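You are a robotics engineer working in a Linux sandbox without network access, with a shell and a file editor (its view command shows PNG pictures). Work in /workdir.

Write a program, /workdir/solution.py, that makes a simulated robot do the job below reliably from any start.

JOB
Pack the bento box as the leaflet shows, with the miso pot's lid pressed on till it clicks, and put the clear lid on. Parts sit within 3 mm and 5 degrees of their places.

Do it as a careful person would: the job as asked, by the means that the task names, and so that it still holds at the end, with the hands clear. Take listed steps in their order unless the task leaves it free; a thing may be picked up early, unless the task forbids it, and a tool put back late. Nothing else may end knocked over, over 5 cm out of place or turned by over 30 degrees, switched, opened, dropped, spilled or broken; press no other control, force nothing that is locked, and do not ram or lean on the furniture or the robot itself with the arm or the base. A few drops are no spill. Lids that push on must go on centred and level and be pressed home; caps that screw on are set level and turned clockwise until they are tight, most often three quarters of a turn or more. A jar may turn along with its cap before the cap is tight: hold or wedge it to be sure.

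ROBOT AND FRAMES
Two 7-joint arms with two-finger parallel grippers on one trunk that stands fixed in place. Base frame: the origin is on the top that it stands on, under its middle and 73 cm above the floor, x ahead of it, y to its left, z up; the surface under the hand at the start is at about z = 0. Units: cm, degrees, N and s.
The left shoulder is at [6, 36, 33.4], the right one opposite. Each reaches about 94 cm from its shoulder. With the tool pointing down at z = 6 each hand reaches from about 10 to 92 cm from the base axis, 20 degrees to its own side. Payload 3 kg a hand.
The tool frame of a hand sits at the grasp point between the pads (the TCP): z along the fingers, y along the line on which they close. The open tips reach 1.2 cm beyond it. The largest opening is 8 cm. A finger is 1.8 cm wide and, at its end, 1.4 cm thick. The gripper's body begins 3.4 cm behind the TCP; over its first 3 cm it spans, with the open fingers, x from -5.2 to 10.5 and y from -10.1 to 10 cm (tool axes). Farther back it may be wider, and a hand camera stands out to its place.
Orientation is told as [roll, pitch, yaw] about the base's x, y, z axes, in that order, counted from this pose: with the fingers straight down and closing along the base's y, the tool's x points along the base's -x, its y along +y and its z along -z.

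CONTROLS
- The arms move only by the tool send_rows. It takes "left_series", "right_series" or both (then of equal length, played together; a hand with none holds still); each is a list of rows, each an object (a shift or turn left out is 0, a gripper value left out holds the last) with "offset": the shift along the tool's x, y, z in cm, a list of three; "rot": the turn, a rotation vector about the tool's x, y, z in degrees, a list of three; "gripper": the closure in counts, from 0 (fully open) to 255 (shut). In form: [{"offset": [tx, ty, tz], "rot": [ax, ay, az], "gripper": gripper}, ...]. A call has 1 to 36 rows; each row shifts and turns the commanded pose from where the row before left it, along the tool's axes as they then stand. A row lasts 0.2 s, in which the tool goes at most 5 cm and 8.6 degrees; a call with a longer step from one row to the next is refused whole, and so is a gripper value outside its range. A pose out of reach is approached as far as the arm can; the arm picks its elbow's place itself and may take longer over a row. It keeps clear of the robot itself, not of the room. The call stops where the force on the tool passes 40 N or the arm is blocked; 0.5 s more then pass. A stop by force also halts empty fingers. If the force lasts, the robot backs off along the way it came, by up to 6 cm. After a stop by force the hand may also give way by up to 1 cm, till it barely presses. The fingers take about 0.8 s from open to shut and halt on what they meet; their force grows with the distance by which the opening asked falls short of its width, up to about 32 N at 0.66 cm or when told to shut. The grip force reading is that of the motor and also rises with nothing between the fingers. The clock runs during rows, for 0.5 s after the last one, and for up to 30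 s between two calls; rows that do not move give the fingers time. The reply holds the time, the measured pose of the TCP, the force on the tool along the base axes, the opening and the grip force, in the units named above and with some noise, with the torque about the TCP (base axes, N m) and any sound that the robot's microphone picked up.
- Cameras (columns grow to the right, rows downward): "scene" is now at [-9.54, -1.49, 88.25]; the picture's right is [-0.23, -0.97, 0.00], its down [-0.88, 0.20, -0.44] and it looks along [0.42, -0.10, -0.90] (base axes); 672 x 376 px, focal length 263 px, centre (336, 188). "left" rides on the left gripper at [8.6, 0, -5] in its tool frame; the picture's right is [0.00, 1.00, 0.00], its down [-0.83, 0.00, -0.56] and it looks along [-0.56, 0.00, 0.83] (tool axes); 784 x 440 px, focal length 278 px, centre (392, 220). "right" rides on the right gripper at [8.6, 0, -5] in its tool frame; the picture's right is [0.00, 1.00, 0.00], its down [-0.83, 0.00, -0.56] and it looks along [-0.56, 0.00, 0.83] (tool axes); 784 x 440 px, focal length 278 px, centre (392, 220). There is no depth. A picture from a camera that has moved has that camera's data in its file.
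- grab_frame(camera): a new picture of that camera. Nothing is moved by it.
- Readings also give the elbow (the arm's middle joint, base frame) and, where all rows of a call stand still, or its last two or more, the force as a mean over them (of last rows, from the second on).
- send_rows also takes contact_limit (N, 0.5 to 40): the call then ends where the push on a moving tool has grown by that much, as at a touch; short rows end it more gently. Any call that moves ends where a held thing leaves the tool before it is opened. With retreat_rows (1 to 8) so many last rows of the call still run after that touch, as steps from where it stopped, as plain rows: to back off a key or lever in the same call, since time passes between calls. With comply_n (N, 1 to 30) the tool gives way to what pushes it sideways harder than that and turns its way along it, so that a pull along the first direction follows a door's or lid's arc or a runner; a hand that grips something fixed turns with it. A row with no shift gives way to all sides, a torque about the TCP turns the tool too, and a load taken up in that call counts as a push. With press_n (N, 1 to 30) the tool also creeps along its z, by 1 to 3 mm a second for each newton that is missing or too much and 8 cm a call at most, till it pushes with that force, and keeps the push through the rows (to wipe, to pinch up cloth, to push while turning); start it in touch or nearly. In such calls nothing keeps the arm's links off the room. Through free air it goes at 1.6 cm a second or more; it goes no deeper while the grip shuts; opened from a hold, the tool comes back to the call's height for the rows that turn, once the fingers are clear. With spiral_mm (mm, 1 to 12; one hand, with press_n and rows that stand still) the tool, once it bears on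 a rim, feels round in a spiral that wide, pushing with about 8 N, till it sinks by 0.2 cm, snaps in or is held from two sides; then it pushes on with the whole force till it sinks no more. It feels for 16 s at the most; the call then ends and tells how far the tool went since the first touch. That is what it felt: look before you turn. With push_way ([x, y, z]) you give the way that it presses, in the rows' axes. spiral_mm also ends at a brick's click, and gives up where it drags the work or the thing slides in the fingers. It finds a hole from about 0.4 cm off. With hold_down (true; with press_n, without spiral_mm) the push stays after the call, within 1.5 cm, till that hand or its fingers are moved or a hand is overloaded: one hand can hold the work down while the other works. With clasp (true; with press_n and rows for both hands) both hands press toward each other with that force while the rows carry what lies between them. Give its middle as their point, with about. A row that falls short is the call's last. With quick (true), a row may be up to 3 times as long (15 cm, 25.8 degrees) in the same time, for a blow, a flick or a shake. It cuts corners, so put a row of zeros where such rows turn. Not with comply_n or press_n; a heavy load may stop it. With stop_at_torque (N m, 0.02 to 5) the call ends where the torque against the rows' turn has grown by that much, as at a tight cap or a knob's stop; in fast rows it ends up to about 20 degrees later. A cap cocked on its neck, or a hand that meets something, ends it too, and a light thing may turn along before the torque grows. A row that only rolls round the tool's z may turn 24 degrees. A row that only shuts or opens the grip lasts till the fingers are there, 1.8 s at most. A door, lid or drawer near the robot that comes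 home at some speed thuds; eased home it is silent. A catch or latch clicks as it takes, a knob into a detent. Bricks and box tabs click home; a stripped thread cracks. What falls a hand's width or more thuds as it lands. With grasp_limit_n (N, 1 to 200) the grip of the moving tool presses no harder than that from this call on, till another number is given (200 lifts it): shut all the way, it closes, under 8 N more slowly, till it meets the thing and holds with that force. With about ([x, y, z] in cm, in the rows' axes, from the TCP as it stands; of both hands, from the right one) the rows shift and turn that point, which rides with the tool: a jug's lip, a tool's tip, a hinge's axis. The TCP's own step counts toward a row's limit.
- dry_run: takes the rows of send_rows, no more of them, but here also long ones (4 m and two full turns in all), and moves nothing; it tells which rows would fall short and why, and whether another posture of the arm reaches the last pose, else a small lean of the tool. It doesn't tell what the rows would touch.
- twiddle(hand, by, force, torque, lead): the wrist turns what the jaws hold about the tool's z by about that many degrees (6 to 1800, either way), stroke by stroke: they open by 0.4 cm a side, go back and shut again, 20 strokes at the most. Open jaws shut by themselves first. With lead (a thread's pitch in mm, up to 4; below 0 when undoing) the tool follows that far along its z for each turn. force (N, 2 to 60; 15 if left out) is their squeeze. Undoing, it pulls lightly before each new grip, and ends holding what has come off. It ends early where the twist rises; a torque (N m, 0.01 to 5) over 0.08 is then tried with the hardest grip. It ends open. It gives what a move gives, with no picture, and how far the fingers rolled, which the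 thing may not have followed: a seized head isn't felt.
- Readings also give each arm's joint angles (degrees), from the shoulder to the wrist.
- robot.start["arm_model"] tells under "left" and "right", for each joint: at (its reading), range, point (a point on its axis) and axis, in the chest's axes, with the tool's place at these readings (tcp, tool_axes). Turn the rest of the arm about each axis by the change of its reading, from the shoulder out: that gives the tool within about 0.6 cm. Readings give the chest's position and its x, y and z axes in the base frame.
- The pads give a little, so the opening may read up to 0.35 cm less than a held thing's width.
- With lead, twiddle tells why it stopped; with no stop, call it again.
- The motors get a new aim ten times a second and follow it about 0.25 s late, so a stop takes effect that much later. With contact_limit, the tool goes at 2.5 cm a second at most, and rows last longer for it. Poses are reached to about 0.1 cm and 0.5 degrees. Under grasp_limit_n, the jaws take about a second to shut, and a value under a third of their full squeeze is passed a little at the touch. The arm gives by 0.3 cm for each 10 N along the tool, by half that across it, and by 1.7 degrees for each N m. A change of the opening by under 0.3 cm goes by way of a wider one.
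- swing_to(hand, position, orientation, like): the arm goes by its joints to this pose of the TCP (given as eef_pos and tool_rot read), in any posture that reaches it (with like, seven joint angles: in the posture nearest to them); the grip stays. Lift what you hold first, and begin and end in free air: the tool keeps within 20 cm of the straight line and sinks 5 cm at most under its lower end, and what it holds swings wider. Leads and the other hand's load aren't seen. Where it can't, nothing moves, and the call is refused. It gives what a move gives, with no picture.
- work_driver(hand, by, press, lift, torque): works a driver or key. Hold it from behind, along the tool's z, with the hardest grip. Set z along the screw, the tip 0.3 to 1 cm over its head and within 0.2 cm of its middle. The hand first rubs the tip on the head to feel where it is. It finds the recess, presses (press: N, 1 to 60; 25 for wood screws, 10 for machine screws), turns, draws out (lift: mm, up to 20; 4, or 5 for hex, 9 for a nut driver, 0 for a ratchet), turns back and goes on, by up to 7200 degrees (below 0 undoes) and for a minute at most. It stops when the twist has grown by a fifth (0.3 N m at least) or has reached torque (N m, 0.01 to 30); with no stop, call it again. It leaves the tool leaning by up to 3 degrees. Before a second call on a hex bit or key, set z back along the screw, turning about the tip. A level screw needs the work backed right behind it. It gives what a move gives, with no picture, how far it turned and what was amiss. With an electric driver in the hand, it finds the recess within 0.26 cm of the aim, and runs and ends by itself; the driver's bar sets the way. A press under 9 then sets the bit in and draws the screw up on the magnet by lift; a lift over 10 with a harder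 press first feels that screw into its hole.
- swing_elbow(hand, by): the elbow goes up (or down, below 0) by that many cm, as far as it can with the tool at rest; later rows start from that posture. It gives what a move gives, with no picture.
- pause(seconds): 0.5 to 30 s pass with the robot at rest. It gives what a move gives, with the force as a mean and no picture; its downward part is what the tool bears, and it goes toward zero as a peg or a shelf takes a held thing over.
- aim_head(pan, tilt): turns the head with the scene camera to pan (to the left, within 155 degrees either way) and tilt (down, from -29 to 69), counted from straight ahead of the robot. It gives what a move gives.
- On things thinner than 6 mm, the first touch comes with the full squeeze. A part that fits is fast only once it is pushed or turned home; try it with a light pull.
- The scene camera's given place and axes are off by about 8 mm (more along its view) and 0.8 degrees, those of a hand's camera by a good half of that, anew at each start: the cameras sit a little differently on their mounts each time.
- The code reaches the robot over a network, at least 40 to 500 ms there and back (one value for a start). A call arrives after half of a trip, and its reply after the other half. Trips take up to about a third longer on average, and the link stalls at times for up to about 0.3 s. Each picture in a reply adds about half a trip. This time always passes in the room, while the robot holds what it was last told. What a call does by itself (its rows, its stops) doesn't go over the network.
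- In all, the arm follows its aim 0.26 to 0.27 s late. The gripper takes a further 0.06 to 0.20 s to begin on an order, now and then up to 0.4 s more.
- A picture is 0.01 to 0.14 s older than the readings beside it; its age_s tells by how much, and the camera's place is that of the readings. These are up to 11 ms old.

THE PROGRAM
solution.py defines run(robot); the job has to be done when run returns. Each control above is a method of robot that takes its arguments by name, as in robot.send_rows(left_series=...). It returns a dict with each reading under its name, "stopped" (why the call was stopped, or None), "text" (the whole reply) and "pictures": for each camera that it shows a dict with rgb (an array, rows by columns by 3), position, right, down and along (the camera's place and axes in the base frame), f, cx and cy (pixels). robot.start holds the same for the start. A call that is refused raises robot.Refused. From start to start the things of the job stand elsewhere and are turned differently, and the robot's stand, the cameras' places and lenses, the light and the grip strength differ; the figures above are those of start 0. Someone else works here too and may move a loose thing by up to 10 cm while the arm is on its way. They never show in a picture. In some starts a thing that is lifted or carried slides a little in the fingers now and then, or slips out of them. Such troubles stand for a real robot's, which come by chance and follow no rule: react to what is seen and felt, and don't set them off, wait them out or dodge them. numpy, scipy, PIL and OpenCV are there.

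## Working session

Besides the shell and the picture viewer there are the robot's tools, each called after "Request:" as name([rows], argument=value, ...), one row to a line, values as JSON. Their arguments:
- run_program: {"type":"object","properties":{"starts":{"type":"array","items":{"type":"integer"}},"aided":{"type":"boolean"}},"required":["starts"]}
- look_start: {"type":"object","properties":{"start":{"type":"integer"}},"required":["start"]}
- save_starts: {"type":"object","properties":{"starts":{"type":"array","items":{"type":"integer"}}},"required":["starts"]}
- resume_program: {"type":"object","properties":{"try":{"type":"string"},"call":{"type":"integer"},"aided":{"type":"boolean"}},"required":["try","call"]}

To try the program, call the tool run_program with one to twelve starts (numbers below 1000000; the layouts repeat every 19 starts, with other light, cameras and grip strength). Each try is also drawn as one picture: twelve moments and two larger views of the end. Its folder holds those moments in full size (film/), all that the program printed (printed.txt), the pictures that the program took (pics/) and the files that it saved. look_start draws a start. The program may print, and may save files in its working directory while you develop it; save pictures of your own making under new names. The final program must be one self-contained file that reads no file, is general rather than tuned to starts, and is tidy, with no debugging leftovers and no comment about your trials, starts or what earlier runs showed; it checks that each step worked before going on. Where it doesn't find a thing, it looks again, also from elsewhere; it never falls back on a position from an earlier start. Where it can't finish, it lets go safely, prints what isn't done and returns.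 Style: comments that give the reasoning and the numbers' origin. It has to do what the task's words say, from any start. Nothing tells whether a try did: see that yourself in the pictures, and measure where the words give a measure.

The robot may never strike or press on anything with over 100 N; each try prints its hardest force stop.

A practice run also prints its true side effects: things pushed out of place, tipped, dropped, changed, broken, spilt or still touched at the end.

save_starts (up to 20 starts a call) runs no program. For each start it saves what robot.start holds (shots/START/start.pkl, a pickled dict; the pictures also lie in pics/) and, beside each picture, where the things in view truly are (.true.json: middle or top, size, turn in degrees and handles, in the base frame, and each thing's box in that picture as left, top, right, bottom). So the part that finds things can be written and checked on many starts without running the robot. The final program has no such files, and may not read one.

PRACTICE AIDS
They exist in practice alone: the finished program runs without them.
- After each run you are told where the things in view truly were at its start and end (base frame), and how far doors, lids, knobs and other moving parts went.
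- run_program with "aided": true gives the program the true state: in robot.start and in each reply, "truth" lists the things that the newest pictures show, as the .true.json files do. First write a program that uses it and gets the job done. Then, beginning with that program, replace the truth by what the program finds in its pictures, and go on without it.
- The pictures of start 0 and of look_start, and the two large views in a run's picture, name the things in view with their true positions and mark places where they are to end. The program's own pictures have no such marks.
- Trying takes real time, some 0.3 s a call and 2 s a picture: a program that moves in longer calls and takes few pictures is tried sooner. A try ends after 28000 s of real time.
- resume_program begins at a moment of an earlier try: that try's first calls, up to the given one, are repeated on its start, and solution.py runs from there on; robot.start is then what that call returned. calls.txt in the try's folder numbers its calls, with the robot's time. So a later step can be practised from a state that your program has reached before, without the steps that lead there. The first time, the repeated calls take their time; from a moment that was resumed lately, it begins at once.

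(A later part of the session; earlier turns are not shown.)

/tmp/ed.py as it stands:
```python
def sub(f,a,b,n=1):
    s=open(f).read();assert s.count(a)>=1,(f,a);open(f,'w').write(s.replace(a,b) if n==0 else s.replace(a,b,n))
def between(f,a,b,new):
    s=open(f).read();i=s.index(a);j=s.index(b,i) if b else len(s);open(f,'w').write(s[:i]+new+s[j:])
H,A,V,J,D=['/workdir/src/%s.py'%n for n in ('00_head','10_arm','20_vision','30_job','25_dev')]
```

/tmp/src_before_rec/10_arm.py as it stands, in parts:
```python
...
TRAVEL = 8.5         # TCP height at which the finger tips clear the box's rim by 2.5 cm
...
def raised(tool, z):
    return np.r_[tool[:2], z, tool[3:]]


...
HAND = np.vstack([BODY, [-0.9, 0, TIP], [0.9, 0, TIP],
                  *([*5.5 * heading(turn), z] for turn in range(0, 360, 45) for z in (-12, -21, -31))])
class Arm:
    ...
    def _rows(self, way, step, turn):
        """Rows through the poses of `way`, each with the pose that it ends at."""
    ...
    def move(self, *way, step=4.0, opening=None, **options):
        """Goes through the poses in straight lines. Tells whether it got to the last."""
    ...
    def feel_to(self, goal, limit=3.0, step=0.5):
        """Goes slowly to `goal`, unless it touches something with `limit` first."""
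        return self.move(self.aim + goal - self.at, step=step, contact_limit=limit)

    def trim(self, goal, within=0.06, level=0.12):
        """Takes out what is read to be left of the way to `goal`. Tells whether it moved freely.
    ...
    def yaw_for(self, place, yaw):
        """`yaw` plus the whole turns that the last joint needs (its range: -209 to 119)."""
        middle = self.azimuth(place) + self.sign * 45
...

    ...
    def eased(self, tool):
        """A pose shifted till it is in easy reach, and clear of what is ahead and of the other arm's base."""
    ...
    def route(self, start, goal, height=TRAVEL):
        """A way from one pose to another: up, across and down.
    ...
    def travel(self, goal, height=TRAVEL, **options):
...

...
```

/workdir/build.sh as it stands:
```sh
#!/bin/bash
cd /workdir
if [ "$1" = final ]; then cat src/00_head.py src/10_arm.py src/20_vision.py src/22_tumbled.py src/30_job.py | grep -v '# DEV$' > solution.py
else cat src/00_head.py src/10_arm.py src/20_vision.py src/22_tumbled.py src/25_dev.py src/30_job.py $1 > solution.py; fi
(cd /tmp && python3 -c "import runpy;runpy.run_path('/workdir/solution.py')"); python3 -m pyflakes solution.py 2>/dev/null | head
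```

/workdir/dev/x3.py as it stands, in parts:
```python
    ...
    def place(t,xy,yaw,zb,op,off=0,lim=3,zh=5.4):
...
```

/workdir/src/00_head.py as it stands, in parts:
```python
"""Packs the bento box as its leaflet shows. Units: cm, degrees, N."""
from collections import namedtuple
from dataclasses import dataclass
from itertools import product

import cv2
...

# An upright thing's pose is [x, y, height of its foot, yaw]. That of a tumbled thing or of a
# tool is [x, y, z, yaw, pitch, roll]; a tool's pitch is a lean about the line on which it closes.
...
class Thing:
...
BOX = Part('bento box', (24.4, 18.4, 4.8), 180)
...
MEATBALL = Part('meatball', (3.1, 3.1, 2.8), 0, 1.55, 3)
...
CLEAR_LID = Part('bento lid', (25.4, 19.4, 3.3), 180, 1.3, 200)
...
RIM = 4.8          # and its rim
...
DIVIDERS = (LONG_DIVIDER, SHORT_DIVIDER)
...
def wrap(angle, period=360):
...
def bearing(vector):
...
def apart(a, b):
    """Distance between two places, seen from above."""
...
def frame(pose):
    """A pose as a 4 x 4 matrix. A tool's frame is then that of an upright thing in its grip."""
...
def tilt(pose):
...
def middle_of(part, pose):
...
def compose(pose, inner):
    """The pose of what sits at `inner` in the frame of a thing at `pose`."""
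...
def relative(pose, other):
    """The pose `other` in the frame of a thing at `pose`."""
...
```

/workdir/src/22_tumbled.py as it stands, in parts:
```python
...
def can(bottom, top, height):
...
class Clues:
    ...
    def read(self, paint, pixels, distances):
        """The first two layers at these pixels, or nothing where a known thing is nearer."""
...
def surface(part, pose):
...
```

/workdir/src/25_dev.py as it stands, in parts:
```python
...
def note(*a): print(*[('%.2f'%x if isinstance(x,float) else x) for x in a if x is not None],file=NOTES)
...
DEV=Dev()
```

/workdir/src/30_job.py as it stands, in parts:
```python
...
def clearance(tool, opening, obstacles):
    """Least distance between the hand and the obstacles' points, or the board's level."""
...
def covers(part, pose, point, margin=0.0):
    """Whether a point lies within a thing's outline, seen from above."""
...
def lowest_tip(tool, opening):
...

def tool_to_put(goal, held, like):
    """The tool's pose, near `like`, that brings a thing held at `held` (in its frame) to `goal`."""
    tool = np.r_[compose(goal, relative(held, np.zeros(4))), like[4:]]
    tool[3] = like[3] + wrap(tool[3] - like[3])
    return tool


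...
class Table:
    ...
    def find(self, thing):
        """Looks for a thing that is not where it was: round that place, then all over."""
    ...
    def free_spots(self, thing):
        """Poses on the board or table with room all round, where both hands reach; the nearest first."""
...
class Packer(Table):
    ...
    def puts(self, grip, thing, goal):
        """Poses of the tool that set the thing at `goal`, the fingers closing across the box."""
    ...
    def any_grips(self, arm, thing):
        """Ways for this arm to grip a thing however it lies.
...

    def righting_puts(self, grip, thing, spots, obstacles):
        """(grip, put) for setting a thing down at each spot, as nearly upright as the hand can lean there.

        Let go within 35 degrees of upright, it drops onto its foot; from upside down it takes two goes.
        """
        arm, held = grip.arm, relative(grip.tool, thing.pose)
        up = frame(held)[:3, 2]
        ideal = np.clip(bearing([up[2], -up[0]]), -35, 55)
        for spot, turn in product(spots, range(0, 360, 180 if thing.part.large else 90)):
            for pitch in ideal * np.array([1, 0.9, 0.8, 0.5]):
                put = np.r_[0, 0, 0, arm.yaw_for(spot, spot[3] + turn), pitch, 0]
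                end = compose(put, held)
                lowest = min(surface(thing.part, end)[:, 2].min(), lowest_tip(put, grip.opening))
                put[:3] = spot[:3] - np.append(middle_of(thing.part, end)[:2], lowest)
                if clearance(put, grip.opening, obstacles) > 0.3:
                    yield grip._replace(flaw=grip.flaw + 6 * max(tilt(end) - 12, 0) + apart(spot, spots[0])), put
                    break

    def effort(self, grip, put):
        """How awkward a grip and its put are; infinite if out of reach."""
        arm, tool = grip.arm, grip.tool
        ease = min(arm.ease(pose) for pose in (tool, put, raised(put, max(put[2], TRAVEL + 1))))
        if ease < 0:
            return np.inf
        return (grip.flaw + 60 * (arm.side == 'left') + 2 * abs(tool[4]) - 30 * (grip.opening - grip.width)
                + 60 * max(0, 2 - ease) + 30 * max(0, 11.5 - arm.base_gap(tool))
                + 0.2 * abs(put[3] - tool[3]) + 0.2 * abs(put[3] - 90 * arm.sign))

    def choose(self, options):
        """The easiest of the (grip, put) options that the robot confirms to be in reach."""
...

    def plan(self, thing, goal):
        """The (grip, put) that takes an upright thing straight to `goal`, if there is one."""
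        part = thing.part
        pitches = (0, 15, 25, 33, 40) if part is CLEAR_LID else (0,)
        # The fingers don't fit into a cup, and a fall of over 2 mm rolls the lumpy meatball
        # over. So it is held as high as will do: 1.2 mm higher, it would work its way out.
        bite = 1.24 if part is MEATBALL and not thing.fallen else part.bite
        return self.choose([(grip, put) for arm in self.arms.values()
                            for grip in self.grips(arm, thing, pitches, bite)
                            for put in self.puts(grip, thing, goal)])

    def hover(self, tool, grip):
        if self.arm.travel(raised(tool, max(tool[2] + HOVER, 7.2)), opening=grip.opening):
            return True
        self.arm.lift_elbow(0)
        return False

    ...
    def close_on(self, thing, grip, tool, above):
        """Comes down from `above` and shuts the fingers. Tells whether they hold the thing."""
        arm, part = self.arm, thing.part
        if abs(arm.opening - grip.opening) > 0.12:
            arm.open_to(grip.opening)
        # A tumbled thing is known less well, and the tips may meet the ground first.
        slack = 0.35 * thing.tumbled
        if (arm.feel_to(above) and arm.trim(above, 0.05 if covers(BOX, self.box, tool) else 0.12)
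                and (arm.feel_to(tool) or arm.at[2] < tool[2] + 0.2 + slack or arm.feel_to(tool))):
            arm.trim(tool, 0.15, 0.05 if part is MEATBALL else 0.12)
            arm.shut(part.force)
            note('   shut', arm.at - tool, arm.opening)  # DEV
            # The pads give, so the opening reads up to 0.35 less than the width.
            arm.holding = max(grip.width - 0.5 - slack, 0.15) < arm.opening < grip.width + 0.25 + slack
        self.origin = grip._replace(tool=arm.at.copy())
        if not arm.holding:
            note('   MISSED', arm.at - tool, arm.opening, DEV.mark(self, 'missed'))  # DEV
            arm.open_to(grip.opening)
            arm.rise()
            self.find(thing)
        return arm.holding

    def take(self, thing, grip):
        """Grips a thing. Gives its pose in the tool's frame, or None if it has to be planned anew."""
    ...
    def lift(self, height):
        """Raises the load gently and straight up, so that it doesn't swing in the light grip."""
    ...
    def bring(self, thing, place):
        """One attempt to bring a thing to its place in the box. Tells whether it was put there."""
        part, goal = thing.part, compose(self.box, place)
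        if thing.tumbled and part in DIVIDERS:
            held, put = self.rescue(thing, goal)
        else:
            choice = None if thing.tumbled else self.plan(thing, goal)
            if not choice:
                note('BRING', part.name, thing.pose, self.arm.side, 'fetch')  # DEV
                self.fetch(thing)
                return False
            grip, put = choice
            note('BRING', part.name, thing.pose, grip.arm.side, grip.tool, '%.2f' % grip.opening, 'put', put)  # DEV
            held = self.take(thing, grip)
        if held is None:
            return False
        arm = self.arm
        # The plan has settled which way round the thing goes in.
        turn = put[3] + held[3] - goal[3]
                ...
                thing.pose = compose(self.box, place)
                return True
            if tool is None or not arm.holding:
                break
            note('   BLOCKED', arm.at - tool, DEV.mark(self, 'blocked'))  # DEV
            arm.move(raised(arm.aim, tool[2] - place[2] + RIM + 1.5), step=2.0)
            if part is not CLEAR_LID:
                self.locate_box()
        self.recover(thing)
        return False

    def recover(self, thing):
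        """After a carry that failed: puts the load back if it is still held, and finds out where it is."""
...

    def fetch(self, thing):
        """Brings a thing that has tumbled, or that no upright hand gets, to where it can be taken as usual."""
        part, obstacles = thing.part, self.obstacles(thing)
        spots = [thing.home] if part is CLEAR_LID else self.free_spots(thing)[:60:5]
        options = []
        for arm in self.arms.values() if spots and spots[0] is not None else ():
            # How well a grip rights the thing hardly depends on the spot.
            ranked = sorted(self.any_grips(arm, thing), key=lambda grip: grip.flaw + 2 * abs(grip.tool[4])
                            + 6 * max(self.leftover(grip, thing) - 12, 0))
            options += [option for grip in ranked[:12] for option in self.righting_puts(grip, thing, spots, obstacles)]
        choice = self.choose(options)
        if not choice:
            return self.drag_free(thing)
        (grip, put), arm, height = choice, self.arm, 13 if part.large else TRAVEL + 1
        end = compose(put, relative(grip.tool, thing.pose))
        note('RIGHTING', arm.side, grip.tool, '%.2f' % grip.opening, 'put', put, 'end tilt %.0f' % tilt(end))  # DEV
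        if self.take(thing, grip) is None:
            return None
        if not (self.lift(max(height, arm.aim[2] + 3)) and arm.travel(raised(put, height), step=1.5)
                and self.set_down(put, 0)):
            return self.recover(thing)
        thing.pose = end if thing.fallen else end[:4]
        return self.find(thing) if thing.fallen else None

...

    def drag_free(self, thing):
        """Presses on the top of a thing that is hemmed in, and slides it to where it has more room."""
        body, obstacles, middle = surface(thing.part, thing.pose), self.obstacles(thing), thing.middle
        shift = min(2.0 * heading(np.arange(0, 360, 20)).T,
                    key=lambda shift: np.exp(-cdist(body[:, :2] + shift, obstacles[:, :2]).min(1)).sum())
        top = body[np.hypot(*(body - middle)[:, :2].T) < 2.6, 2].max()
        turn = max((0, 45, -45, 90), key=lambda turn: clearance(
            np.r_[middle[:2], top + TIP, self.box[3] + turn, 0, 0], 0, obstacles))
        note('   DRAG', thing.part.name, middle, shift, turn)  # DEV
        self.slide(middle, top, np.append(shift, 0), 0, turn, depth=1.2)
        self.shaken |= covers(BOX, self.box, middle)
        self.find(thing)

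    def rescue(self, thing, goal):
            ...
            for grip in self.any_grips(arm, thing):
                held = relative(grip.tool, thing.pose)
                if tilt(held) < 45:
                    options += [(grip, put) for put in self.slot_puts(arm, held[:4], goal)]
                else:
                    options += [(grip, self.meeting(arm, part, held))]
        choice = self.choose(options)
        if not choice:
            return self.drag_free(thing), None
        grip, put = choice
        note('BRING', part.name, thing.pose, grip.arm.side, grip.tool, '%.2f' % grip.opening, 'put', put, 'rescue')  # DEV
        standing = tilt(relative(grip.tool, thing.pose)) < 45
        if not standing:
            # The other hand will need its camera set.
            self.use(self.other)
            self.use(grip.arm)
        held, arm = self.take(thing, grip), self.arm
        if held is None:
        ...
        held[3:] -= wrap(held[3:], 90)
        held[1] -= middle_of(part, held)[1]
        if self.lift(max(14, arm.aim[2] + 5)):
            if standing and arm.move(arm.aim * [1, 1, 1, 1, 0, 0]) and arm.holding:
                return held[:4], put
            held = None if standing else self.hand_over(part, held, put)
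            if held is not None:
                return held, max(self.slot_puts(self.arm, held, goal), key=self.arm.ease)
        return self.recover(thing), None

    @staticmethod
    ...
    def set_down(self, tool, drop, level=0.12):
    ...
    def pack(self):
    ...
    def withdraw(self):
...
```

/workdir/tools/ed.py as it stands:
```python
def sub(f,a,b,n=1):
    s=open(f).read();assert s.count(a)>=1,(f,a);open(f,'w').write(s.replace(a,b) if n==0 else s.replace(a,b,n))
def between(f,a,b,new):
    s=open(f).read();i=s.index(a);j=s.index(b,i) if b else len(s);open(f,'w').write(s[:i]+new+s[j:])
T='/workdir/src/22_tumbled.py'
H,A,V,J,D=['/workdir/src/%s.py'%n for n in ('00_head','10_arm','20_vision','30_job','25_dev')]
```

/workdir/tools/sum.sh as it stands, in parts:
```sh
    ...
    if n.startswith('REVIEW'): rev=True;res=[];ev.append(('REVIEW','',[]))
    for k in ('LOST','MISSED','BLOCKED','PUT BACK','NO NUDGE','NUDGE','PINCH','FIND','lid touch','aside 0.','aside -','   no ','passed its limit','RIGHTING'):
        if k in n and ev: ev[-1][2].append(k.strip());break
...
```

```bash
cd /workdir && for d in runs/040_*; do echo $d; grep -B1 -A0 -E "^RIGHTING" $d/notes.txt | grep -E "^RIGHTING" | cut -c1-200; done; for d in runs/035_*; do grep -hE "^BRING (cherry|sushi|meat)" $d/notes.txt | awk '{print}' | cut -c1-150 | grep -vE " 0\.   +0\.  \] [0-9]" ; done | head -20
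```

```text
runs/040_start100
RIGHTING right [ 18.22  31.18   2.36 150.   -30.     0.  ] 4.50 put [ 34.48  22.35   2.36  83.24 -30.     0.  ] end tilt 0
RIGHTING right [ 39.8    1.52   2.17 114.84 -14.69  14.89] 3.40 put [ 33.81  21.08   2.96 173.23  55.     0.  ] end tilt 20
RIGHTING right [ 39.76   1.63   2.17 116.34  -7.33  17.59] 3.80 put [ 42.86  25.57   2.39 173.63  49.5    0.  ] end tilt 36
runs/040_start20
RIGHTING right [ 18.05  29.24   2.36 150.   -30.     0.  ] 4.50 put [ 42.01  14.86   1.57  94.39 -27.     0.  ] end tilt 3
runs/040_start21
RIGHTING right [ 15.95  28.05   2.36 135.   -30.     0.  ] 4.50 put [ 43.51  23.86   1.57  92.45 -27.     0.  ] end tilt 3
RIGHTING right [ 15.98  28.02   2.36 135.   -30.     0.  ] 4.50 put [ 43.51  23.86   1.57  92.44 -27.     0.  ] end tilt 3
runs/040_start22
runs/040_start23
RIGHTING right [ 21.15  23.38   2.   111.43   0.     0.  ] 4.70 put [34.5  19.5   2.   87.23 -0.    0.  ] end tilt 0
RIGHTING right [ 23.89  29.26   2.   140.28   0.     0.  ] 4.70 put [36.   22.5   2.   87.09 -0.    0.  ] end tilt 0
runs/040_start25
RIGHTING right [39.52 21.85  2.2  17.51  0.    0.  ] 4.60 put [39.   28.5   2.14 93.77 -0.    0.  ] end tilt 0
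RIGHTING right [39.   28.5   2.14 93.77  0.    0.  ] 4.60 put [40.5  22.5   2.14 93.77 -0.    0.  ] end tilt 0
runs/040_start26
runs/040_start27
RIGHTING right [ 21.84  25.81   2.   140.64   0.     0.  ] 4.70 put [34.5  19.5   2.   92.58 -0.    0.  ] end tilt 0
runs/040_start28
runs/040_start29
RIGHTING right [ 27.53  41.66   2.1   45.   -15.    -0.  ] 4.70 put [ 36.    28.52   2.18  98.05 -13.5    0.  ] end tilt 2
RIGHTING left [20.44 40.89  2.33 15.   40.   -0.  ] 4.50 put [40.69 21.03  1.53  8.06 40.    0.  ] end tilt 0
RIGHTING right [ 21.58  27.74   2.   141.25   0.     0.  ] 4.70 put [34.5  28.5   2.   98.04 -0.    0.  ] end tilt 0
RIGHTING right [ 21.01  34.18   2.38 170.02 -20.     0.  ] 4.70 put [ 40.6   21.01   1.58 188.02 -20.     0.  ] end tilt 0
RIGHTING right [40.5  21.    1.2   8.02  0.    0.  ] 4.70 put [42.   15.    1.2   8.02 -0.    0.  ] end tilt 0
runs/040_start30
RIGHTING right [32.76  9.74  1.82 76.97  5.85  3.79] 6.60 put [34.5  21.    2.54 81.85 -0.    0.  ] end tilt 0
RIGHTING right [ 20.4   30.81   2.39 150.   -15.     0.  ] 4.50 put [ 34.49  19.43   2.39  83.34 -13.5    0.  ] end tilt 2
RIGHTING right [ 19.89  24.06   2.   101.08   0.     0.  ] 4.70 put [33.   16.5   2.   83.42 -0.    0.  ] end tilt 0
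runs/040_start31
RIGHTING right [ 16.87  28.6    2.36 150.   -30.     0.  ] 4.50 put [ 42.01  22.36   1.57  95.13 -27.     0.  ] end tilt 3
BRING cherry tomato [ 17.97  31.33   0.8  -90.  ] right [ 18.33  31.12   2.98 150.   -31.     0.  ] 4.30 put [ 34.86  19.29   2.98 150.   -31.     0. 
BRING meatball [ 27.46  41.63   0.8  -90.  ] right [ 27.42  41.5    3.23  75.   -10.     0.  ] 4.50 put [ 40.46  20.87   2.43  75.   -10.     0.  ] Fa
BRING cherry tomato [ 20.2   40.81   0.8  -90.  ] left [20.71 40.81  2.87 -0.   40.    0.  ] 4.30 put [41.01 21.    2.07  0.   40.    0.  ] False -2.6
BRING sushi roll [ 20.86  34.17   0.8  -84.91] right [ 21.11  34.12   2.94 170.09 -18.     0.  ] 4.50 put [ 40.75  20.97   2.14 173.35 -18.     0.  ] 
BRING cherry tomato [ 20.38  30.81   0.8  -90.  ] right [ 20.6   30.69   3.09 150.   -18.     0.  ] 4.30 put [ 34.71  19.38   3.09 150.   -18.     0. 
BRING cherry tomato [ 18.8   34.62   0.8  -90.  ] right [ 19.16  34.41   2.98 150.   -31.     0.  ] 4.30 put [ 42.36  29.79   2.18 150.   -31.     0. 
BRING sushi roll [ 17.74  28.02   0.8  -98.93] right [ 18.01  27.81   2.89 141.07 -25.     0.  ] 4.50 put [ 40.82  22.38   2.09 159.66 -25.     0.  ] 
BRING sushi roll [  18.91   26.03    0.8  -122.75] right [ 19.    25.93   2.98 132.25 -10.     0.  ] 4.50 put [ 37.64  25.48   2.98 170.01 -10.     0.
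BRING sushi roll [ 25.5   9.    0.8 -91.5] left [ 25.5   9.    3.  -91.5   0.    0. ] 4.50 put [ 26.57 -16.14   2.7  -91.5    0.     0.  ] True 34.00
BRING cherry tomato [ 18.02  30.42   0.8  -90.  ] right [ 18.38  30.22   2.98 150.   -31.     0.  ] 4.30 put [ 42.36  28.29   2.18 150.   -31.     0. 
BRING sushi roll [ 17.05  23.8    0.8  -98.79] right [ 17.13  23.68   2.98 126.21 -10.     0.  ] 4.50 put [ 31.6   14.91   2.98 138.57 -10.     0.  ] 
```

```bash
cd /workdir && grep -E "^(37[0-8]|57[6-9]|58[0-5]) " runs/040_start21/trace.txt | cut -c1-420; ls -d runs/*_start{2,21,40}; for d in runs/*_start{2,21,40}; do echo $d; grep -hE -B3 "^BRING (cherry)" $d/notes.txt | grep -E "BRING|no " | cut -c1-190|head -6; done
```

```text
371 dry_run right fetch/choose/can_follow every row is in reach
372 t448 send_ r sight/hover/travel n25 at [ 15.8  28.    8.5 135.2 -30.   -0.3] e [-0.14 -0.09  1.27  0.2   0.   -0.3 ] o4.52 F [-0.3  0.   0.6] J [ 26  54  51 114 -32  19 -46] 
373 t449 send_ r lift_elbow/swing/rise n2 at [ 15.8  28.   16.  135.2 -30.   -0.4] e [-0.02 -0.01 -0.05  0.    0.   -0.1 ] o4.52 F [ 0.8  0.  -0.8] J [ 20  48  60 117 -28  25 -46] 
375 t450 send_ r lift_elbow/swing/rise n1 at [ 15.8  27.8  18.8 135.1 -30.   -0.3] e [ 0.   -0.11 -0.15 -0.1   0.    0.  ] o4.52 F [ 0.1 -0.6  0.1] J [ 17  45  63 117 -26  28 -46] 
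377 t454 send_ r look_down_on/look_from/travel n14 at [ 28.8  -1.6  17.1 135.3  33.9   0.2] e [ 0.13 -0.02  0.12  0.1  -0.3   0.2 ] o8.00 F [0.5 0.7 0.1] J [ -4   4  71 144 -42  58 -38] 
577 dry_run right fetch/choose/can_follow every row is in reach
578 t596 send_ r sight/hover/travel n25 at [ 16.   27.9   7.3 135.2 -30.1  -0.1] e [ 0.03 -0.16  0.08  0.2  -0.1  -0.1 ] o4.45 F [-0.5  0.2 -0.3] J [ 37  47  42 116  -3  14 -67] 
580 t598 send_ r take/close_on/feel_to n5 at [ 16.   27.9   5.  135.1 -30.1  -0.1] e [ 0.15 -0.23  0.03  0.3  -0.2  -0.2 ] o4.45 F [ 0.  -0.2  0.1] J [ 38  50  40 114  -4  13 -67] 
581 t598 send_ r take/close_on/trim n1 at [ 16.   27.9   5.  135.1 -30.1  -0.1] e [ 0.21 -0.29 -0.04  0.36 -0.26 -0.27] o4.45 F [-0.2  0.1 -0.7] J [ 38  50  40 114  -4  13 -67] 
582 t599 send_ r take/close_on/trim n1 at [ 16.   27.9   5.  135.1 -30.1  -0.1] e [ 0.27 -0.35 -0.1   0.43 -0.33 -0.33] o4.45 F [-0.3 -0.4  1.4] J [ 38  50  40 114  -4  13 -67] 
583 t600 send_ r take/close_on/trim n1 at [ 16.   27.9   5.  135.1 -30.1  -0.1] e [ 0.34 -0.41 -0.16  0.49 -0.39 -0.4 ] o4.45 F [-0.5  0.   0.1] J [ 38  50  40 114  -4  13 -67] 
584 t601 send_ r take/close_on/trim n1 at [ 16.   27.9   5.  135.1 -30.1  -0.1] e [ 0.41 -0.47 -0.22  0.56 -0.46 -0.46] o4.45 F [-0.7  0.6  0.5] J [ 38  50  40 114  -4  13 -67] 
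runs/011_start2
runs/021_start2
runs/022_start2
runs/033_start21
runs/034_start21
runs/038_start40
runs/040_start21
runs/011_start2
runs/021_start2
BRING cherry tomato [ 15.85  28.23   0.8  -90.  ] right [ 16.14  27.94   2.98 135.   -31.     0.  ] 4.30 put [ 40.79  28.21   2.18 135.   -31.     0.  ] False 29.30
BRING cherry tomato [ 40.5  28.5   0.  -90. ] right [40.5  28.5   2.35 90.    0.    0.  ] 4.30 put [35.69 -7.43  3.25 93.2   0.    0.  ] True 1.90
runs/022_start2
runs/033_start21
BRING cherry tomato [ 15.9   28.11   0.8  -90.  ] right [ 16.19  27.82   2.98 135.   -31.     0.  ] 4.30 put [ 40.79  26.71   2.18 135.   -31.     0.  ] False 10.30
BRING cherry tomato [ 40.5  27.    0.  -90. ] right [40.5  27.    2.35 90.    0.    0.  ] 4.30 put [36.65 -7.85  3.25 92.91  0.    0.  ] True 2.20
runs/034_start21
runs/040_start21
BRING cherry tomato [ 15.94  28.16   0.8  -90.  ] right fetch
BRING cherry tomato [ 15.88  28.15   0.8  -90.  ] right fetch
BRING cherry tomato [ 15.84  28.17   0.8  -90.  ] right fetch
BRING cherry tomato [ 15.85  28.17   0.8  -90.  ] right fetch
BRING cherry tomato [ 15.84  28.15   0.8  -90.  ] right fetch
BRING cherry tomato [ 15.84  28.15   0.8  -90.  ] right fetch
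runs/038_start40
BRING cherry tomato [ 15.9   28.17   0.8  -90.  ] right [ 16.19  27.88   2.98 135.   -31.     0.  ] 4.30 put [ 40.79  26.71   2.18 135.   -31.     0.  ] False 10.80
BRING cherry tomato [ 40.5  27.    0.  -90. ] right [40.5  27.    2.35 90.    0.    0.  ] 4.30 put [35.96 -7.73  3.25 92.52  0.    0.  ] True 2.20grep: runs/011_start2/notes.txt: No such file or directory
```

```bash
cd /workdir && for s in 100 30 23; do echo == $s; grep -E "BRING|RIGHTING|FIND|LOST|LIES|examine|DRAG|search|MISSED|shut|PUT BACK|found  " runs/040_start$s/notes.txt | grep -B2 -A12 -E "LOST|PUT BACK" | cut -c1-210; done
```

```text
== 100
BRING miso pot [ 43.41  -7.08   0.   -90.  ] left [  43.41   -7.08    2.2  -135.      0.      0.  ] 4.20 put [ 21.16 -12.78   2.7  -96.66   0.     0.  ]
   shut [-0.02 -0.01  0.05  0.4  -0.1  -0.2 ] 2.71
   LOST [  43.31   -7.08    8.38 -134.7    -0.1    -0.1 ] 0.93
   FIND miso pot
   examine miso pot 0.68 [39.49  1.61  1.46] [29.61 28.54 90.62] tilt 91 true [39.5, 1.6, 1.4] yaw -153 tilt 90
   examine miso pot 0.77 [39.52  1.62  1.38] [-150.73  -74.4   -90.64] tilt 90 true [39.5, 1.6, 1.4] yaw -153 tilt 90
   LIES [  38.9     2.76    1.38 -150.73  -74.4   -90.64] tilt 90
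BRING miso pot [  38.9     2.76    1.38 -150.73  -74.4   -90.64] left fetch
RIGHTING right [ 39.8    1.52   2.17 114.84 -14.69  14.89] 3.40 put [ 33.81  21.08   2.96 173.23  55.     0.  ] end tilt 20
   MISSED [ 0.05  0.03  0.13  0.16 -0.11  0.11] 3.39
   FIND miso pot
   examine miso pot 0.81 [39.49  1.61  1.36] [30.64 47.4  93.79] tilt 93 true [39.5, 1.6, 1.4] yaw -153 tilt 90
   LIES [38.88  2.76  1.42 30.64 47.4  93.79] tilt 93
BRING miso pot [38.88  2.76  1.42 30.64 47.4  93.79] right fetch
RIGHTING right [ 39.76   1.63   2.17 116.34  -7.33  17.59] 3.80 put [ 42.86  25.57   2.39 173.63  49.5    0.  ] end tilt 36
== 30
BRING rice roll [ 35.79  29.89   0.8  -93.59] right [35.79 29.89  4.1  86.41  0.    0.  ] 6.40 put [32.08 -2.51  3.8  81.88  0.    0.  ]
   shut [ 0.08 -0.03  0.05 -0.38 -0.1   0.  ] 4.95
   LOST [35.82 29.64  7.42 86.5  -0.2  -0.1 ] 3.17
   FIND rice roll
   examine rice roll 0.69 [35.78 29.76  2.21] [-94.38   0.73  -2.64] tilt 3 true [35.8, 29.8, 2.3] yaw -94 tilt 0
   LIES [ 35.8   29.75   0.8  -94.2 ] tilt 0
BRING rice roll [ 35.8   29.75   0.8  -94.2 ] right [35.8  29.75  4.1  85.8   0.    0.  ] 6.40 put [32.04 -2.51  3.8  81.88  0.    0.  ]
   shut [-0.04  0.02  0.04  0.29  0.    0.3 ] 4.94
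   LOST [33.06  5.55  9.44 82.5  -0.1  -0.1 ] 3.24
   FIND rice roll
   examine rice roll 0.77 [32.78  9.73  1.45] [77.61 -0.84 -1.24] tilt 1 true [32.8, 9.8, 1.5] yaw 82 tilt 90
   examine rice roll 0.79 [32.73  9.71  1.52] [76.97  5.85  3.79] tilt 7 true [32.8, 9.8, 1.5] yaw 82 tilt 90
   LIES [32.6   9.58  0.03 76.97  5.85  3.79] tilt 7
BRING rice roll [32.6   9.58  0.03 76.97  5.85  3.79] right fetch
RIGHTING right [32.76  9.74  1.82 76.97  5.85  3.79] 6.60 put [34.5  21.    2.54 81.85 -0.    0.  ] end tilt 0
   shut [ 0.    0.01  0.03 -0.17 -0.25 -0.39] 5.07
   FIND rice roll
   examine rice roll 0.64 [34.5  21.02  2.25] [-98.05  -3.55   0.7 ] tilt 4 true [34.5, 21.1, 2.3] yaw 54 tilt 90
   LIES [ 34.52  21.06   0.8  -97.56] tilt 0
BRING rice roll [ 34.52  21.06   0.8  -97.56] right [34.52 21.06  4.1  82.44  0.    0.  ] 6.40 put [32.07 -2.57  3.8  81.86  0.    0.  ]
   shut [ 0.03 -0.01  0.01  0.06 -0.1  -0.1 ] 4.95
BRING omelette slice [ 26.83  17.26   0.8  -93.74] right [26.83 17.26  3.65 86.26  0.    0.  ] 6.20 put [24.13  4.53  3.35 82.09  0.    0.  ]
   shut [-0.02  0.02 -0.05  0.07  0.1   0.1 ] 4.78
   LOST [26.74 17.18  7.01 87.1  -0.1   0.  ] 2.97
   FIND omelette slice
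   examine omelette slice 0.92 [26.74 17.45  1.95] [-89.21   8.66   3.52] tilt 9 true [26.8, 17.4, 2.0] yaw -89 tilt 0
   LIES [ 26.69  17.39   0.8  -88.43] tilt 0
BRING omelette slice [ 26.69  17.39   0.8  -88.43] right [26.69 17.39  3.65 91.57  0.    0.  ] 6.20 put [24.1   4.5   3.35 82.07  0.    0.  ]
   shut [-0.01 -0.07  0.02  0.08  0.1  -0.3 ] 4.80
BRING omelette slice [ 27.18  23.73   0.8  -92.39] right [27.18 23.73  3.65 87.61  0.    0.  ] 6.20 put [23.37  0.07  3.35 82.29  0.    0.  ]
   shut [-0.04  0.01  0.02 -0.18  0.    0.  ] 4.75
BRING orange side cup [ 42.98  -1.76   0.   -90.  ] right [42.98 -1.76  2.75 75.    0.    0.  ] 6.15 put [ 30.47 -13.38   3.25  82.44   0.     0.  ]
   shut [ 0.02  0.09 -0.01  0.3  -0.4   0.  ] 4.70
BRING green side cup [ 49.66   5.46   0.   -90.  ] right [49.66  5.46  2.75 30.    0.    0.  ] 6.15 put [31.33 -8.07  3.25 82.89  0.    0.  ]
   shut [ 0.01 -0.07  0.    0.1   0.3   0.  ] 4.64
BRING meatball [ 27.62  30.52   0.8  -90.  ] right [27.62 30.52  3.56 90.    0.    0.  ] 4.50 put [ 30.89 -13.34   3.66  83.37   0.     0.  ]
--
BRING sushi roll [ 19.97  24.17   0.8  -92.92] right [19.97 24.17  3.   87.08  0.    0.  ] 4.50 put [22.32 -9.79  2.7  83.37  0.    0.  ]
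   shut [-0.01 -0.02  0.63 -0.08 -0.2   0.  ] 3.07
   PUT BACK
BRING sushi roll [ 19.89  24.06   0.8  -93.92] right fetch
RIGHTING right [ 19.89  24.06   2.   101.08   0.     0.  ] 4.70 put [33.   16.5   2.   83.42 -0.    0.  ] end tilt 0
   shut [-0.01  0.03  0.07 -0.19  0.1  -0.3 ] 3.08
BRING sushi roll [  33.     16.5     0.8  -111.58] right [33.   16.5   3.   68.42  0.    0.  ] 4.50 put [22.32 -9.78  2.7  83.42  0.    0.  ]
   shut [-0.02 -0.03 -0.03  0.08  0.1   0.1 ] 3.09
BRING miso pot [ 44.75  -9.38   0.   -90.  ] left [ 44.75  -9.38   2.2  -90.     0.     0.  ] 4.20 put [ 21.81 -13.35   2.7  -96.73   0.     0.  ]
   shut [ 0.    0.04  0.   -0.1   0.    0.  ] 2.71
BRING pot lid [ 49.56 -16.99   0.   -90.  ] left [ 49.56 -16.99   1.5  -15.     0.     0.  ] 4.50 put [ 21.82 -13.33   4.   -96.79   0.     0.  ]
   shut [-0.06 -0.07  0.04 -0.2   0.1  -0.1 ] 2.98
BRING bento lid [ 27.27 -37.57   0.   -90.33] left [ 27.27 -37.57   3.2  -90.33   0.     0.  ] 3.20 put [ 27.41  -4.28   7.   -96.74   0.     0.  ]
   shut [-0.   -0.01 -0.02  0.24  0.    0.4 ] 1.39
== 23
BRING short divider [ 46.39 -36.64   1.   -84.59] right [ 46.39 -36.64   4.3   95.41   0.     0.  ] 1.80 put [ 31.11  -4.27   3.8  176.91   0.     0.  ]
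   shut [ 0.   -0.01 -0.09 -0.37 -0.1   0.3 ] 0.35
   LOST [ 40.55 -15.84   9.42 142.5    0.4    0.1 ] 0.00
   FIND short divider
   examine short divider 0.26 [32.3  -7.05  1.87] [-93.25   0.37 -13.43] tilt 13 true [42.7, -23.2, 1.9] yaw -31 tilt 0
   search 0.57 [ 43.34 -23.11   5.05] true [42.7, -23.2, 1.9] yaw -31 tilt 0
   examine short divider 0.39 [ 42.67 -23.2    1.77] [148.43  -0.09   1.12] tilt 1 true [42.7, -23.2, 1.9] yaw -31 tilt 0
   LIES [ 42.64 -23.23  -0.13 148.43  -0.09   1.12] tilt 1
BRING short divider [ 42.64 -23.23  -0.13 148.43  -0.09   1.12] right [ 42.68 -23.18   3.17 148.43  -0.09   1.12] 2.00 put [ 31.13  -4.3    3.8  176.92   0.     0.  ] rescue
   shut [-0.01  0.05 -0.   -0.13  0.19  0.28] 0.33
BRING rice roll [  35.19   16.83    0.8  -114.5 ] right [35.19 16.83  4.1  65.5   0.    0.  ] 6.40 put [36.02  5.05  3.8  86.79  0.    0.  ]
   shut [-0.11 -0.   -0.05 -0.11  0.   -0.3 ] 4.93
BRING rice roll [  37.95   22.76    0.8  -113.07] right [37.95 22.76  4.1  66.93  0.    0.  ] 6.40 put [35.81  1.45  3.8  86.82  0.    0.  ]
   shut [ 0.02 -0.04 -0.03 -0.32  0.    0.1 ] 4.97
BRING rice roll [  40.71   28.63    0.8  -115.84] right [40.71 28.63  4.1  64.16  0.    0.  ] 6.40 put [35.56 -2.12  3.8  86.9   0.    0.  ]
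--
BRING meatball [ 33.37  32.27   0.8  -90.  ] right [33.37 32.27  3.56 90.    0.    0.  ] 4.50 put [ 35.09 -13.16   3.66  87.2    0.     0.  ]
   shut [ 0.02 -0.   -0.02  0.4   0.1  -0.4 ] 2.99
   LOST [33.34 32.11  8.96 90.5   0.   -0.4 ] 1.39
   FIND meatball
   examine meatball 0.71 [35.73 31.12  2.06] [-90.   0.   0.] tilt 0 true [35.8, 31.1, 2.2] yaw -89 tilt 97
   LIES [ 35.8   31.16   0.8  -49.87] tilt 0
BRING meatball [ 35.8   31.16   0.8  -49.87] right [35.8  31.16  3.25 85.13  0.    0.  ] 4.50 put [ 35.04 -13.09   3.35  87.28   0.     0.  ]
   shut [0.08 0.01 0.01 0.07 0.   0.2 ] 2.76
BRING cherry tomato [ 26.81  35.26   0.8  -90.  ] right [26.81 35.26  3.15 45.    0.    0.  ] 4.30 put [35.33 -7.87  3.25 87.2   0.    0.  ]
   shut [ 0.02  0.01  0.03 -0.1  -0.2   0.2 ] 2.70
BRING sushi roll [  21.15   23.38    0.8  -113.57] right fetch
RIGHTING right [ 21.15  23.38   2.   111.43   0.     0.  ] 4.70 put [34.5  19.5   2.   87.23 -0.    0.  ] end tilt 0
   shut [ 0.   -0.02  0.05  0.05  0.   -0.3 ] 3.07
BRING sushi roll [  34.5    19.5     0.8  -137.77] right [34.5  19.5   3.   42.23  0.    0.  ] 4.50 put [26.43 -6.39  2.7  87.23  0.    0.  ]
   shut [-0.04 -0.06 -0.02 -0.    0.    0.1 ] 3.05
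   LOST [34.32 19.57  8.2  42.6   0.   -0.1 ] 1.16
   FIND sushi roll
   examine sushi roll 0.74 [33.83 20.19  2.09] [35.08  1.52  3.23] tilt 4 true [33.9, 20.2, 2.1] yaw -141 tilt 0
   LIES [  33.87   20.22    0.8  -139.66] tilt 0
BRING sushi roll [  33.87   20.22    0.8  -139.66] right [33.87 20.22  3.   40.34  0.    0.  ] 4.50 put [26.42 -6.43  2.7  87.25  0.    0.  ]
   shut [ 0.07  0.07 -0.01 -0.25  0.   -0.1 ] 3.05
BRING sushi roll [  23.89   29.26    0.8  -114.72] right fetch
RIGHTING right [ 23.89  29.26   2.   140.28   0.     0.  ] 4.70 put [36.   22.5   2.   87.09 -0.    0.  ] end tilt 0
   shut [0.06 0.11 0.04 0.11 0.   0.  ] 3.06
BRING sushi roll [  36.     22.5     0.8  -167.91] right [36.   22.5   3.   12.09  0.    0.  ] 4.50 put [ 26.1  -10.03   2.7   87.09   0.     0.  ]
   shut [ 0.04 -0.06  0.01  0.2   0.   -0.3 ] 3.05
BRING miso pot [ 44.71  -7.23   0.   -90.  ] left [ 44.71  -7.23   2.2  -90.     0.     0.  ] 4.20 put [ 25.83 -13.62   2.7  -93.09   0.     0.  ]
   shut [-0.03  0.06  0.05  0.2  -0.4  -0.2 ] 2.76
```

```bash
cd /workdir && grep -n -A8 "^RIGHTING right \[ 39.8 " runs/040_start100/notes.txt | cut -c1-200; c=$(grep -A3 "^RIGHTING right \[ 39.8 " runs/040_start100/notes.txt | grep -oE "call [0-9]+" | head -1 | cut -d' ' -f2); awk -v c=$c '$1>c-12 && $1<c+2' runs/040_start100/trace.txt | cut -c1-330; grep -A12 "^RIGHTING right \[ 39.76 " runs/040_start100/notes.txt | cut -c1-200; grep -A25 "^RIGHTING right \[ 39.76 " runs/040_start100/notes.txt | grep -E "exam|LIES|BRING" | cut -c1-200
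```

```text
279:RIGHTING right [ 39.8    1.52   2.17 114.84 -14.69  14.89] 3.40 put [ 33.81  21.08   2.96 173.23  55.     0.  ] end tilt 20
280-   [pic 87 call 362 t 585 missed]
281-   MISSED [ 0.05  0.03  0.13  0.16 -0.11  0.11] 3.39
282-   FIND miso pot
283-   [pic 88 call 366 t 590 locate_box]
284-   box [-0.23 -0.08  0.    0.4 ] 0.78 err [ 0.05  0.03  0.   -0.37]
285-   [pic 89 call 368 t 592 look_round]
286-   [pic 90 call 370 t 594 look_round]
287-   [pic 91 call 372 t 596 look_round]
351 t560 send_ l lift_elbow/swing/rise n2 at [  28.3    4.5   16.  -134.9   24.1   -0.1] e [-0.03  0.04  0.02 -0.2   0.1  -0.1 ] o7.98 F [ 0.1  0.4 -0.3] J [  8  -8  54 153 -25  42 -52] 
352 t563 swing l pack_one/lift_elbow/swing n0 at [  28.3    4.5   22.  -134.7    0.     0.2] e [ -0.02   0.03   6.05   0.   -24.     0.2 ] o7.98 F [ 0.   0.5 -0.5] J [ 54 -18   1 156   0  41 -80] 
353 t567 send_ l free_spots/look_from/travel n15 at [ 35.   15.   21.  -44.8  34.2   0.2] e [-0.03 -0.02 -0.03  0.2   0.    0.2 ] o7.98 F [-0.2  0.2  0.1] J [ 32  -1   6 138  -4  78  -5] 
355 t572 send_ l use/park/rise n1 at [ 35.   15.   24.1 -44.9  34.    0.2] e [-0.07  0.    0.08  0.1  -0.2   0.2 ] o7.98 F [0.7 0.3 0.4] J [ 32  -4   6 136  -4  82  -6] 
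356 t575 send_ l use/park/travel n11 at [42.1 45.9 42.1 -0.1  0.1  0. ] e [ 0.09 -0.14  0.07 -0.1   0.1   0.  ] o7.98 F [-0.2  0.  -0.2] J [  7 -36 -18 138 -11  77  -5] 
357 dry_run right fetch/choose/can_follow every row is in reach
358 t580 send_ r take/hover/travel n19 at [ 40.7   1.8   7.7 114.8 -14.8  15. ] e [ 0.18 -0.03  0.01 -0.04 -0.11  0.11] o3.39 F [ 0.1 -0.6 -0.1] J [  57   25  -14  125   35   46 -101] 
359 t582 send_ r take/close_on/feel_to n6 at [ 40.4   1.9   5.  114.7 -14.8  14.9] e [ 0.1  -0.02 -0.02 -0.18 -0.22  0.11] o3.39 F [1.  0.4 0.6] J [  56   28  -12  125   37   43 -102] 
360 t584 send_ r take/close_on/feel_to n6 at [ 39.9   1.6   2.8 115.  -14.5  14.6] e [ 0.21  0.06  0.62 -0.02 -0.03 -0.18] o3.39 F [-0.5  0.1  0.3] J [  55   31  -10  125   38   40 -104] stopped in row 6 (right hand): the force on the tool changed by as much as was asked; the commanded pose now lies on the row's line, as far alo
361 t585 send_ r take/close_on/feel_to n2 at [ 39.8   1.6   2.3 115.  -14.8  15. ] e [ 0.05  0.03  0.13  0.16 -0.11  0.11] o3.39 F [ 0.6 -0.3 -0.9] J [  55   32  -10  125   39   40 -105] stopped in row 2 (right hand): the force on the tool changed by as much as was asked; the commanded pose now lies on the row's line, as far alo
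363 t586 send_ r take/close_on/open_to n1 at [ 39.9   1.6   2.3 115.  -14.8  15. ] e [0.01 0.   0.01 0.   0.   0.  ] o3.39 F [ 0.3 -0.4  0.2] J [  55   32  -10  125   39   40 -105] 
RIGHTING right [ 39.76   1.63   2.17 116.34  -7.33  17.59] 3.80 put [ 42.86  25.57   2.39 173.63  49.5    0.  ] end tilt 36
   shut [ 0.07 -0.01  0.26  0.06 -0.37  0.01] 2.69
   down [-0.03  0.07  0.1  -0.23  0.   -0.3 ]
   FIND miso pot
   [pic 94 call 392 t 641 locate_box]
   box [-0.04 -0.03  0.   -0.07] 0.89 err [ 0.01  0.    0.   -0.44]
   [pic 95 call 394 t 644 look_round]
   [pic 96 call 396 t 645 look_round]
   [pic 97 call 398 t 647 look_round]
   [pic 98 call 400 t 649 look_round]
   examine miso pot 0.70 [42.14 25.72  1.4 ] [-102.5    -2.48   -6.22] tilt 7 true [42.2, 25.7, 1.3] yaw 14 tilt 0
   LIES [  42.25   25.69   -0.   -109.17] tilt 0
REVIEW
   examine miso pot 0.70 [42.14 25.72  1.4 ] [-102.5    -2.48   -6.22] tilt 7 true [42.2, 25.7, 1.3] yaw 14 tilt 0
   LIES [  42.25   25.69   -0.   -109.17] tilt 0
```

```bash
cd /workdir && cat > /tmp/e2.py <<'E'
exec(open('/workdir/tools/ed.py').read())
sub(H,'''from collections import namedtuple
from dataclasses import dataclass
from itertools import product
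''','''import warnings
from collections import namedtuple
from dataclasses import dataclass
from itertools import islice, product
''',1)
sub(H,'''# An upright thing's pose is''','''# The angles of a thing that stands on end are ambiguous, but any of them will do.
warnings.filterwarnings('ignore', 'Gimbal lock')

# An upright thing's pose is''',1)
between(J,'    def righting_puts(','    def effort(','''    def resting_puts(self, grip, thing, spots):
        """(grip, put) for setting a thing down at each spot, square to the box and as upright as may be.

        Let go within 35 degrees of upright, it drops onto its foot; from upside down it takes two goes.
        """
        part, arm, obstacles = thing.part, grip.arm, self.obstacles(thing)
        held = relative(grip.tool, thing.pose)
        leaning = righting_lean(held)
        for spot, turn in product(spots, range(0, 360, 180 if part.large else 45)):
            askew = abs(wrap(turn, part.period)) if part.period else 0
            for share in (1, 0.9, 0.8, 0.5):
                put = leaning * share
                put[3] = arm.yaw_for(spot, spot[3] + turn - compose(put, held)[3])
                end = compose(put, held)
                lowest = min(surface(part, end)[:, 2].min(), lowest_tip(put, grip.opening))
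                put[:3] = spot[:3] - np.append(middle_of(part, end)[:2], lowest)
                if clearance(put, grip.opening, obstacles) > 0.3:
                    flaw = 6 * max(tilt(end) - 12, 0) + 1.5 * askew + apart(spot, spots[0])
                    yield grip._replace(flaw=grip.flaw + flaw), put
                    break

''')
between(J,'    def plan(','    def hover(','''    def direct_ways(self, thing, goal):
        """Each (grip, put) that takes an upright thing straight to `goal`."""
        part = thing.part
        pitches = (0, 15, 25, 33, 40) if part is CLEAR_LID else (0,)
        # The fingers don't fit into a cup, and a fall of over 2 mm rolls the lumpy meatball
        # over. So it is held as high as will do: 1.2 mm higher, it would work its way out.
        bite = 1.24 if part is MEATBALL and not thing.fallen else part.bite
        return ((grip, put) for arm in self.arms.values() for grip in self.grips(arm, thing, pitches, bite)
                for put in self.puts(grip, thing, goal))

    def fetching_ways(self, thing, goal):
        """Each grip's best (grip, put) to a free spot from which there is a direct way to `goal`."""
        part, ways = thing.part, []
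        if part is CLEAR_LID:
            spots = [thing.home] if thing.fallen else []
        else:
            spots = list(islice((spot for spot in self.free_spots(thing)[::4] if any(
                self.effort(*way) < np.inf for way in self.direct_ways(Thing(part, spot), goal))), 8))

        def promise(grip):
            held = relative(grip.tool, thing.pose)
            return self.effort(grip, grip.tool) + 6 * max(tilt(compose(righting_lean(held), held)) - 12, 0)
        for arm in self.arms.values():
            grips = (self.any_grips(arm, thing) if thing.tumbled
                     else self.grips(arm, thing, (0, -10, -18, -25, -31, 15, 30, 40), part.bite))
            for grip in sorted(grips, key=promise)[:14]:
                ways += sorted(self.resting_puts(grip, thing, spots), key=lambda way: self.effort(*way))[:1]
        return ways

''')
sub(J,'''            choice = None if thing.tumbled else self.plan(thing, goal)''','''            choice = None if thing.tumbled else self.choose(list(self.direct_ways(thing, goal)))''',1)
sub(J,'''                self.fetch(thing)
''','''                self.fetch(thing, goal)
''',1)
between(J,'    def fetch(','    def drag_free(','''    def fetch(self, thing, goal):
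        """Brings a thing that has tumbled, or that no upright hand gets, to where it can be taken as usual."""
        choice = self.choose(self.fetching_ways(thing, goal))
        if not choice:
            self.drag_free(thing)
            return
        (grip, put), arm, height = choice, self.arm, 13 if thing.part.large else TRAVEL + 1
        end = compose(put, relative(grip.tool, thing.pose))
        note('RIGHTING', arm.side, grip.tool, '%.2f' % grip.opening, 'put', put, 'end tilt %.0f' % tilt(end))  # DEV
        if self.take(thing, grip) is None:
            return
        if not (self.lift(max(height, arm.aim[2] + 3)) and arm.travel(raised(put, height), step=1.5)
                and self.set_down(put, 0)):
            self.recover(thing)
        elif thing.tumbled:
            thing.pose = end
            self.find(thing)
        else:
            thing.pose = end[:4]

''')
sub(J,'''def tool_to_put(''','''def righting_lean(held):
    """The tool's pose, at the origin, whose lean makes a thing held at `held` as upright as it can."""
    up = frame(held)[:3, 2]
    return np.array([0, 0, 0, 0, np.clip(bearing([up[2], -up[0]]), -35, 55), 0])


def tool_to_put(''',1)
sub(J,'''        slack = 0.35 * thing.tumbled
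        if (arm.feel_to(above) and arm.trim(above, 0.05 if covers(BOX, self.box, tool) else 0.12)
                and (arm.feel_to(tool) or arm.at[2] < tool[2] + 0.2 + slack or arm.feel_to(tool))):
''','''        slack = 0.35 * thing.tumbled
        if (arm.feel_to(above) and arm.trim(above, 0.05 if covers(BOX, self.box, tool) else 0.12)
                and any(arm.feel_to(tool) or arm.at[2] < tool[2] + 0.2 + slack for _ in range(2))):
''',1)
sub(J,'''            return self.drag_free(thing), None
''','''            self.drag_free(thing)
            return None, None
''',1)
sub(J,'''        return self.recover(thing), None
''','''        self.recover(thing)
        return None, None
''',1)
E
python3 /tmp/e2.py && ./build.sh && grep -n "def between" -A8 tools/ed.py
```

```text
3:def between(f,a,b,new):
4-    s=open(f).read();i=s.index(a);j=s.index(b,i) if b else len(s);open(f,'w').write(s[:i]+new+s[j:])
5-T='/workdir/src/22_tumbled.py'
6-H,A,V,J,D=['/workdir/src/%s.py'%n for n in ('00_head','10_arm','20_vision','30_job','25_dev')]
```

```bash
cd /workdir && python3 - <<'E'
exec(open('/workdir/tools/ed.py').read())
sub(J,"spots = [thing.home] if thing.fallen else []","spots = [] if thing.home is None else [thing.home]",1)
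E
cat > /tmp/exp_rec.py <<'E'


ODDS = dict(small=0.25, divider=0.3, lid=0.3)
LEANING = 0.5
class Dropper(Packer):
    def carry(self, part, held, place, put):
        arm, rng = self.arm, self.rng
        odds = ODDS['divider' if part in DIVIDERS else 'lid' if part is CLEAR_LID else 'small']
        key = (part, tuple(np.round(place[:2] / 2)))
        first = key not in self.done
        self.done.add(key)
        if not first or rng.random() > odds: return super().carry(part, held, place, put)
        height = RIM + (4.0 if part is CLEAR_LID else 1.3) - held[2]
        self.lift(height)
        tool = tool_to_put(compose(self.box, place), held, put)
        rows = arm._rows(arm.route(arm.aim, raised(tool, height), height), 1.5, 6.5)
        k = int(len(rows) * rng.uniform(0.05, 1)) + 1
        poses = [p.copy() for _, p in rows[:k + 3]]
        if not part.large and rng.random() < LEANING:
            lean = np.array([0, 0, 0, 0, rng.uniform(-30, 45), rng.uniform(-18, 18)])
            for i, p in enumerate(poses):
                p += lean * min(1, (i + 1) / k)
                p[2] += 1.5 * min(1, (i + 1) / k)
                p[:] = arm.eased(p)
        if k > 1: arm.move(*poses[:k - 1], step=1.6)
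        arm.holding = False
        note('   INJECT', part.name, arm.at)
        arm.move(*(poses[k - 1:] or [arm.aim]), step=1.6, opening=min(arm.opening + 1.0, 8))
        return None


def run(robot):
    seed = int(abs(sum(robot.start['right_wrist_force']) * 1000 + robot.start['left_eef_pos'][0] * 100 + robot.start['right_eef_pos'][1]*100))
    robot = DEV.wrap(robot)
    packer = Dropper(robot); packer.rng = np.random.default_rng(seed); packer.done = set()
    try:
        packer.pack()
    except (Trouble, robot.Refused) as trouble:
        print('Stopped:', trouble)
    except Exception:
        print(traceback.format_exc()[-900:])
    packer.withdraw()
E
./build.sh /tmp/exp_rec.py; sed -i "s/for k in ('LOST',/for k in ('HAND OVER','DRAG','LOST',/" tools/sum.sh; cat > tools/rec.sh <<'E'
#!/bin/bash
# the story of each mishap in a run
grep -E "BRING|RIGHTING|FIND|LOST|LIES|examine|DRAG|search|MISSED|PUT BACK|BLOCKED|   found|HAND OVER|INJECT|REVIEW|NO NUDGE" /workdir/runs/$1/notes.txt | awk '/^BRING/{ if (n>0) printf "%s", buf; buf=$0 "\n"; n=($0 ~ /fetch|rescue/); next} {buf=buf $0 "\n"; if ($0 !~ /REVIEW/) n++} END{ if (n>0) printf "%s", buf}' | sed -E 's/ +/ /g' | cut -c1-${2:-190}
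E
chmod +x tools/rec.sh
```

```text
(no output)
```

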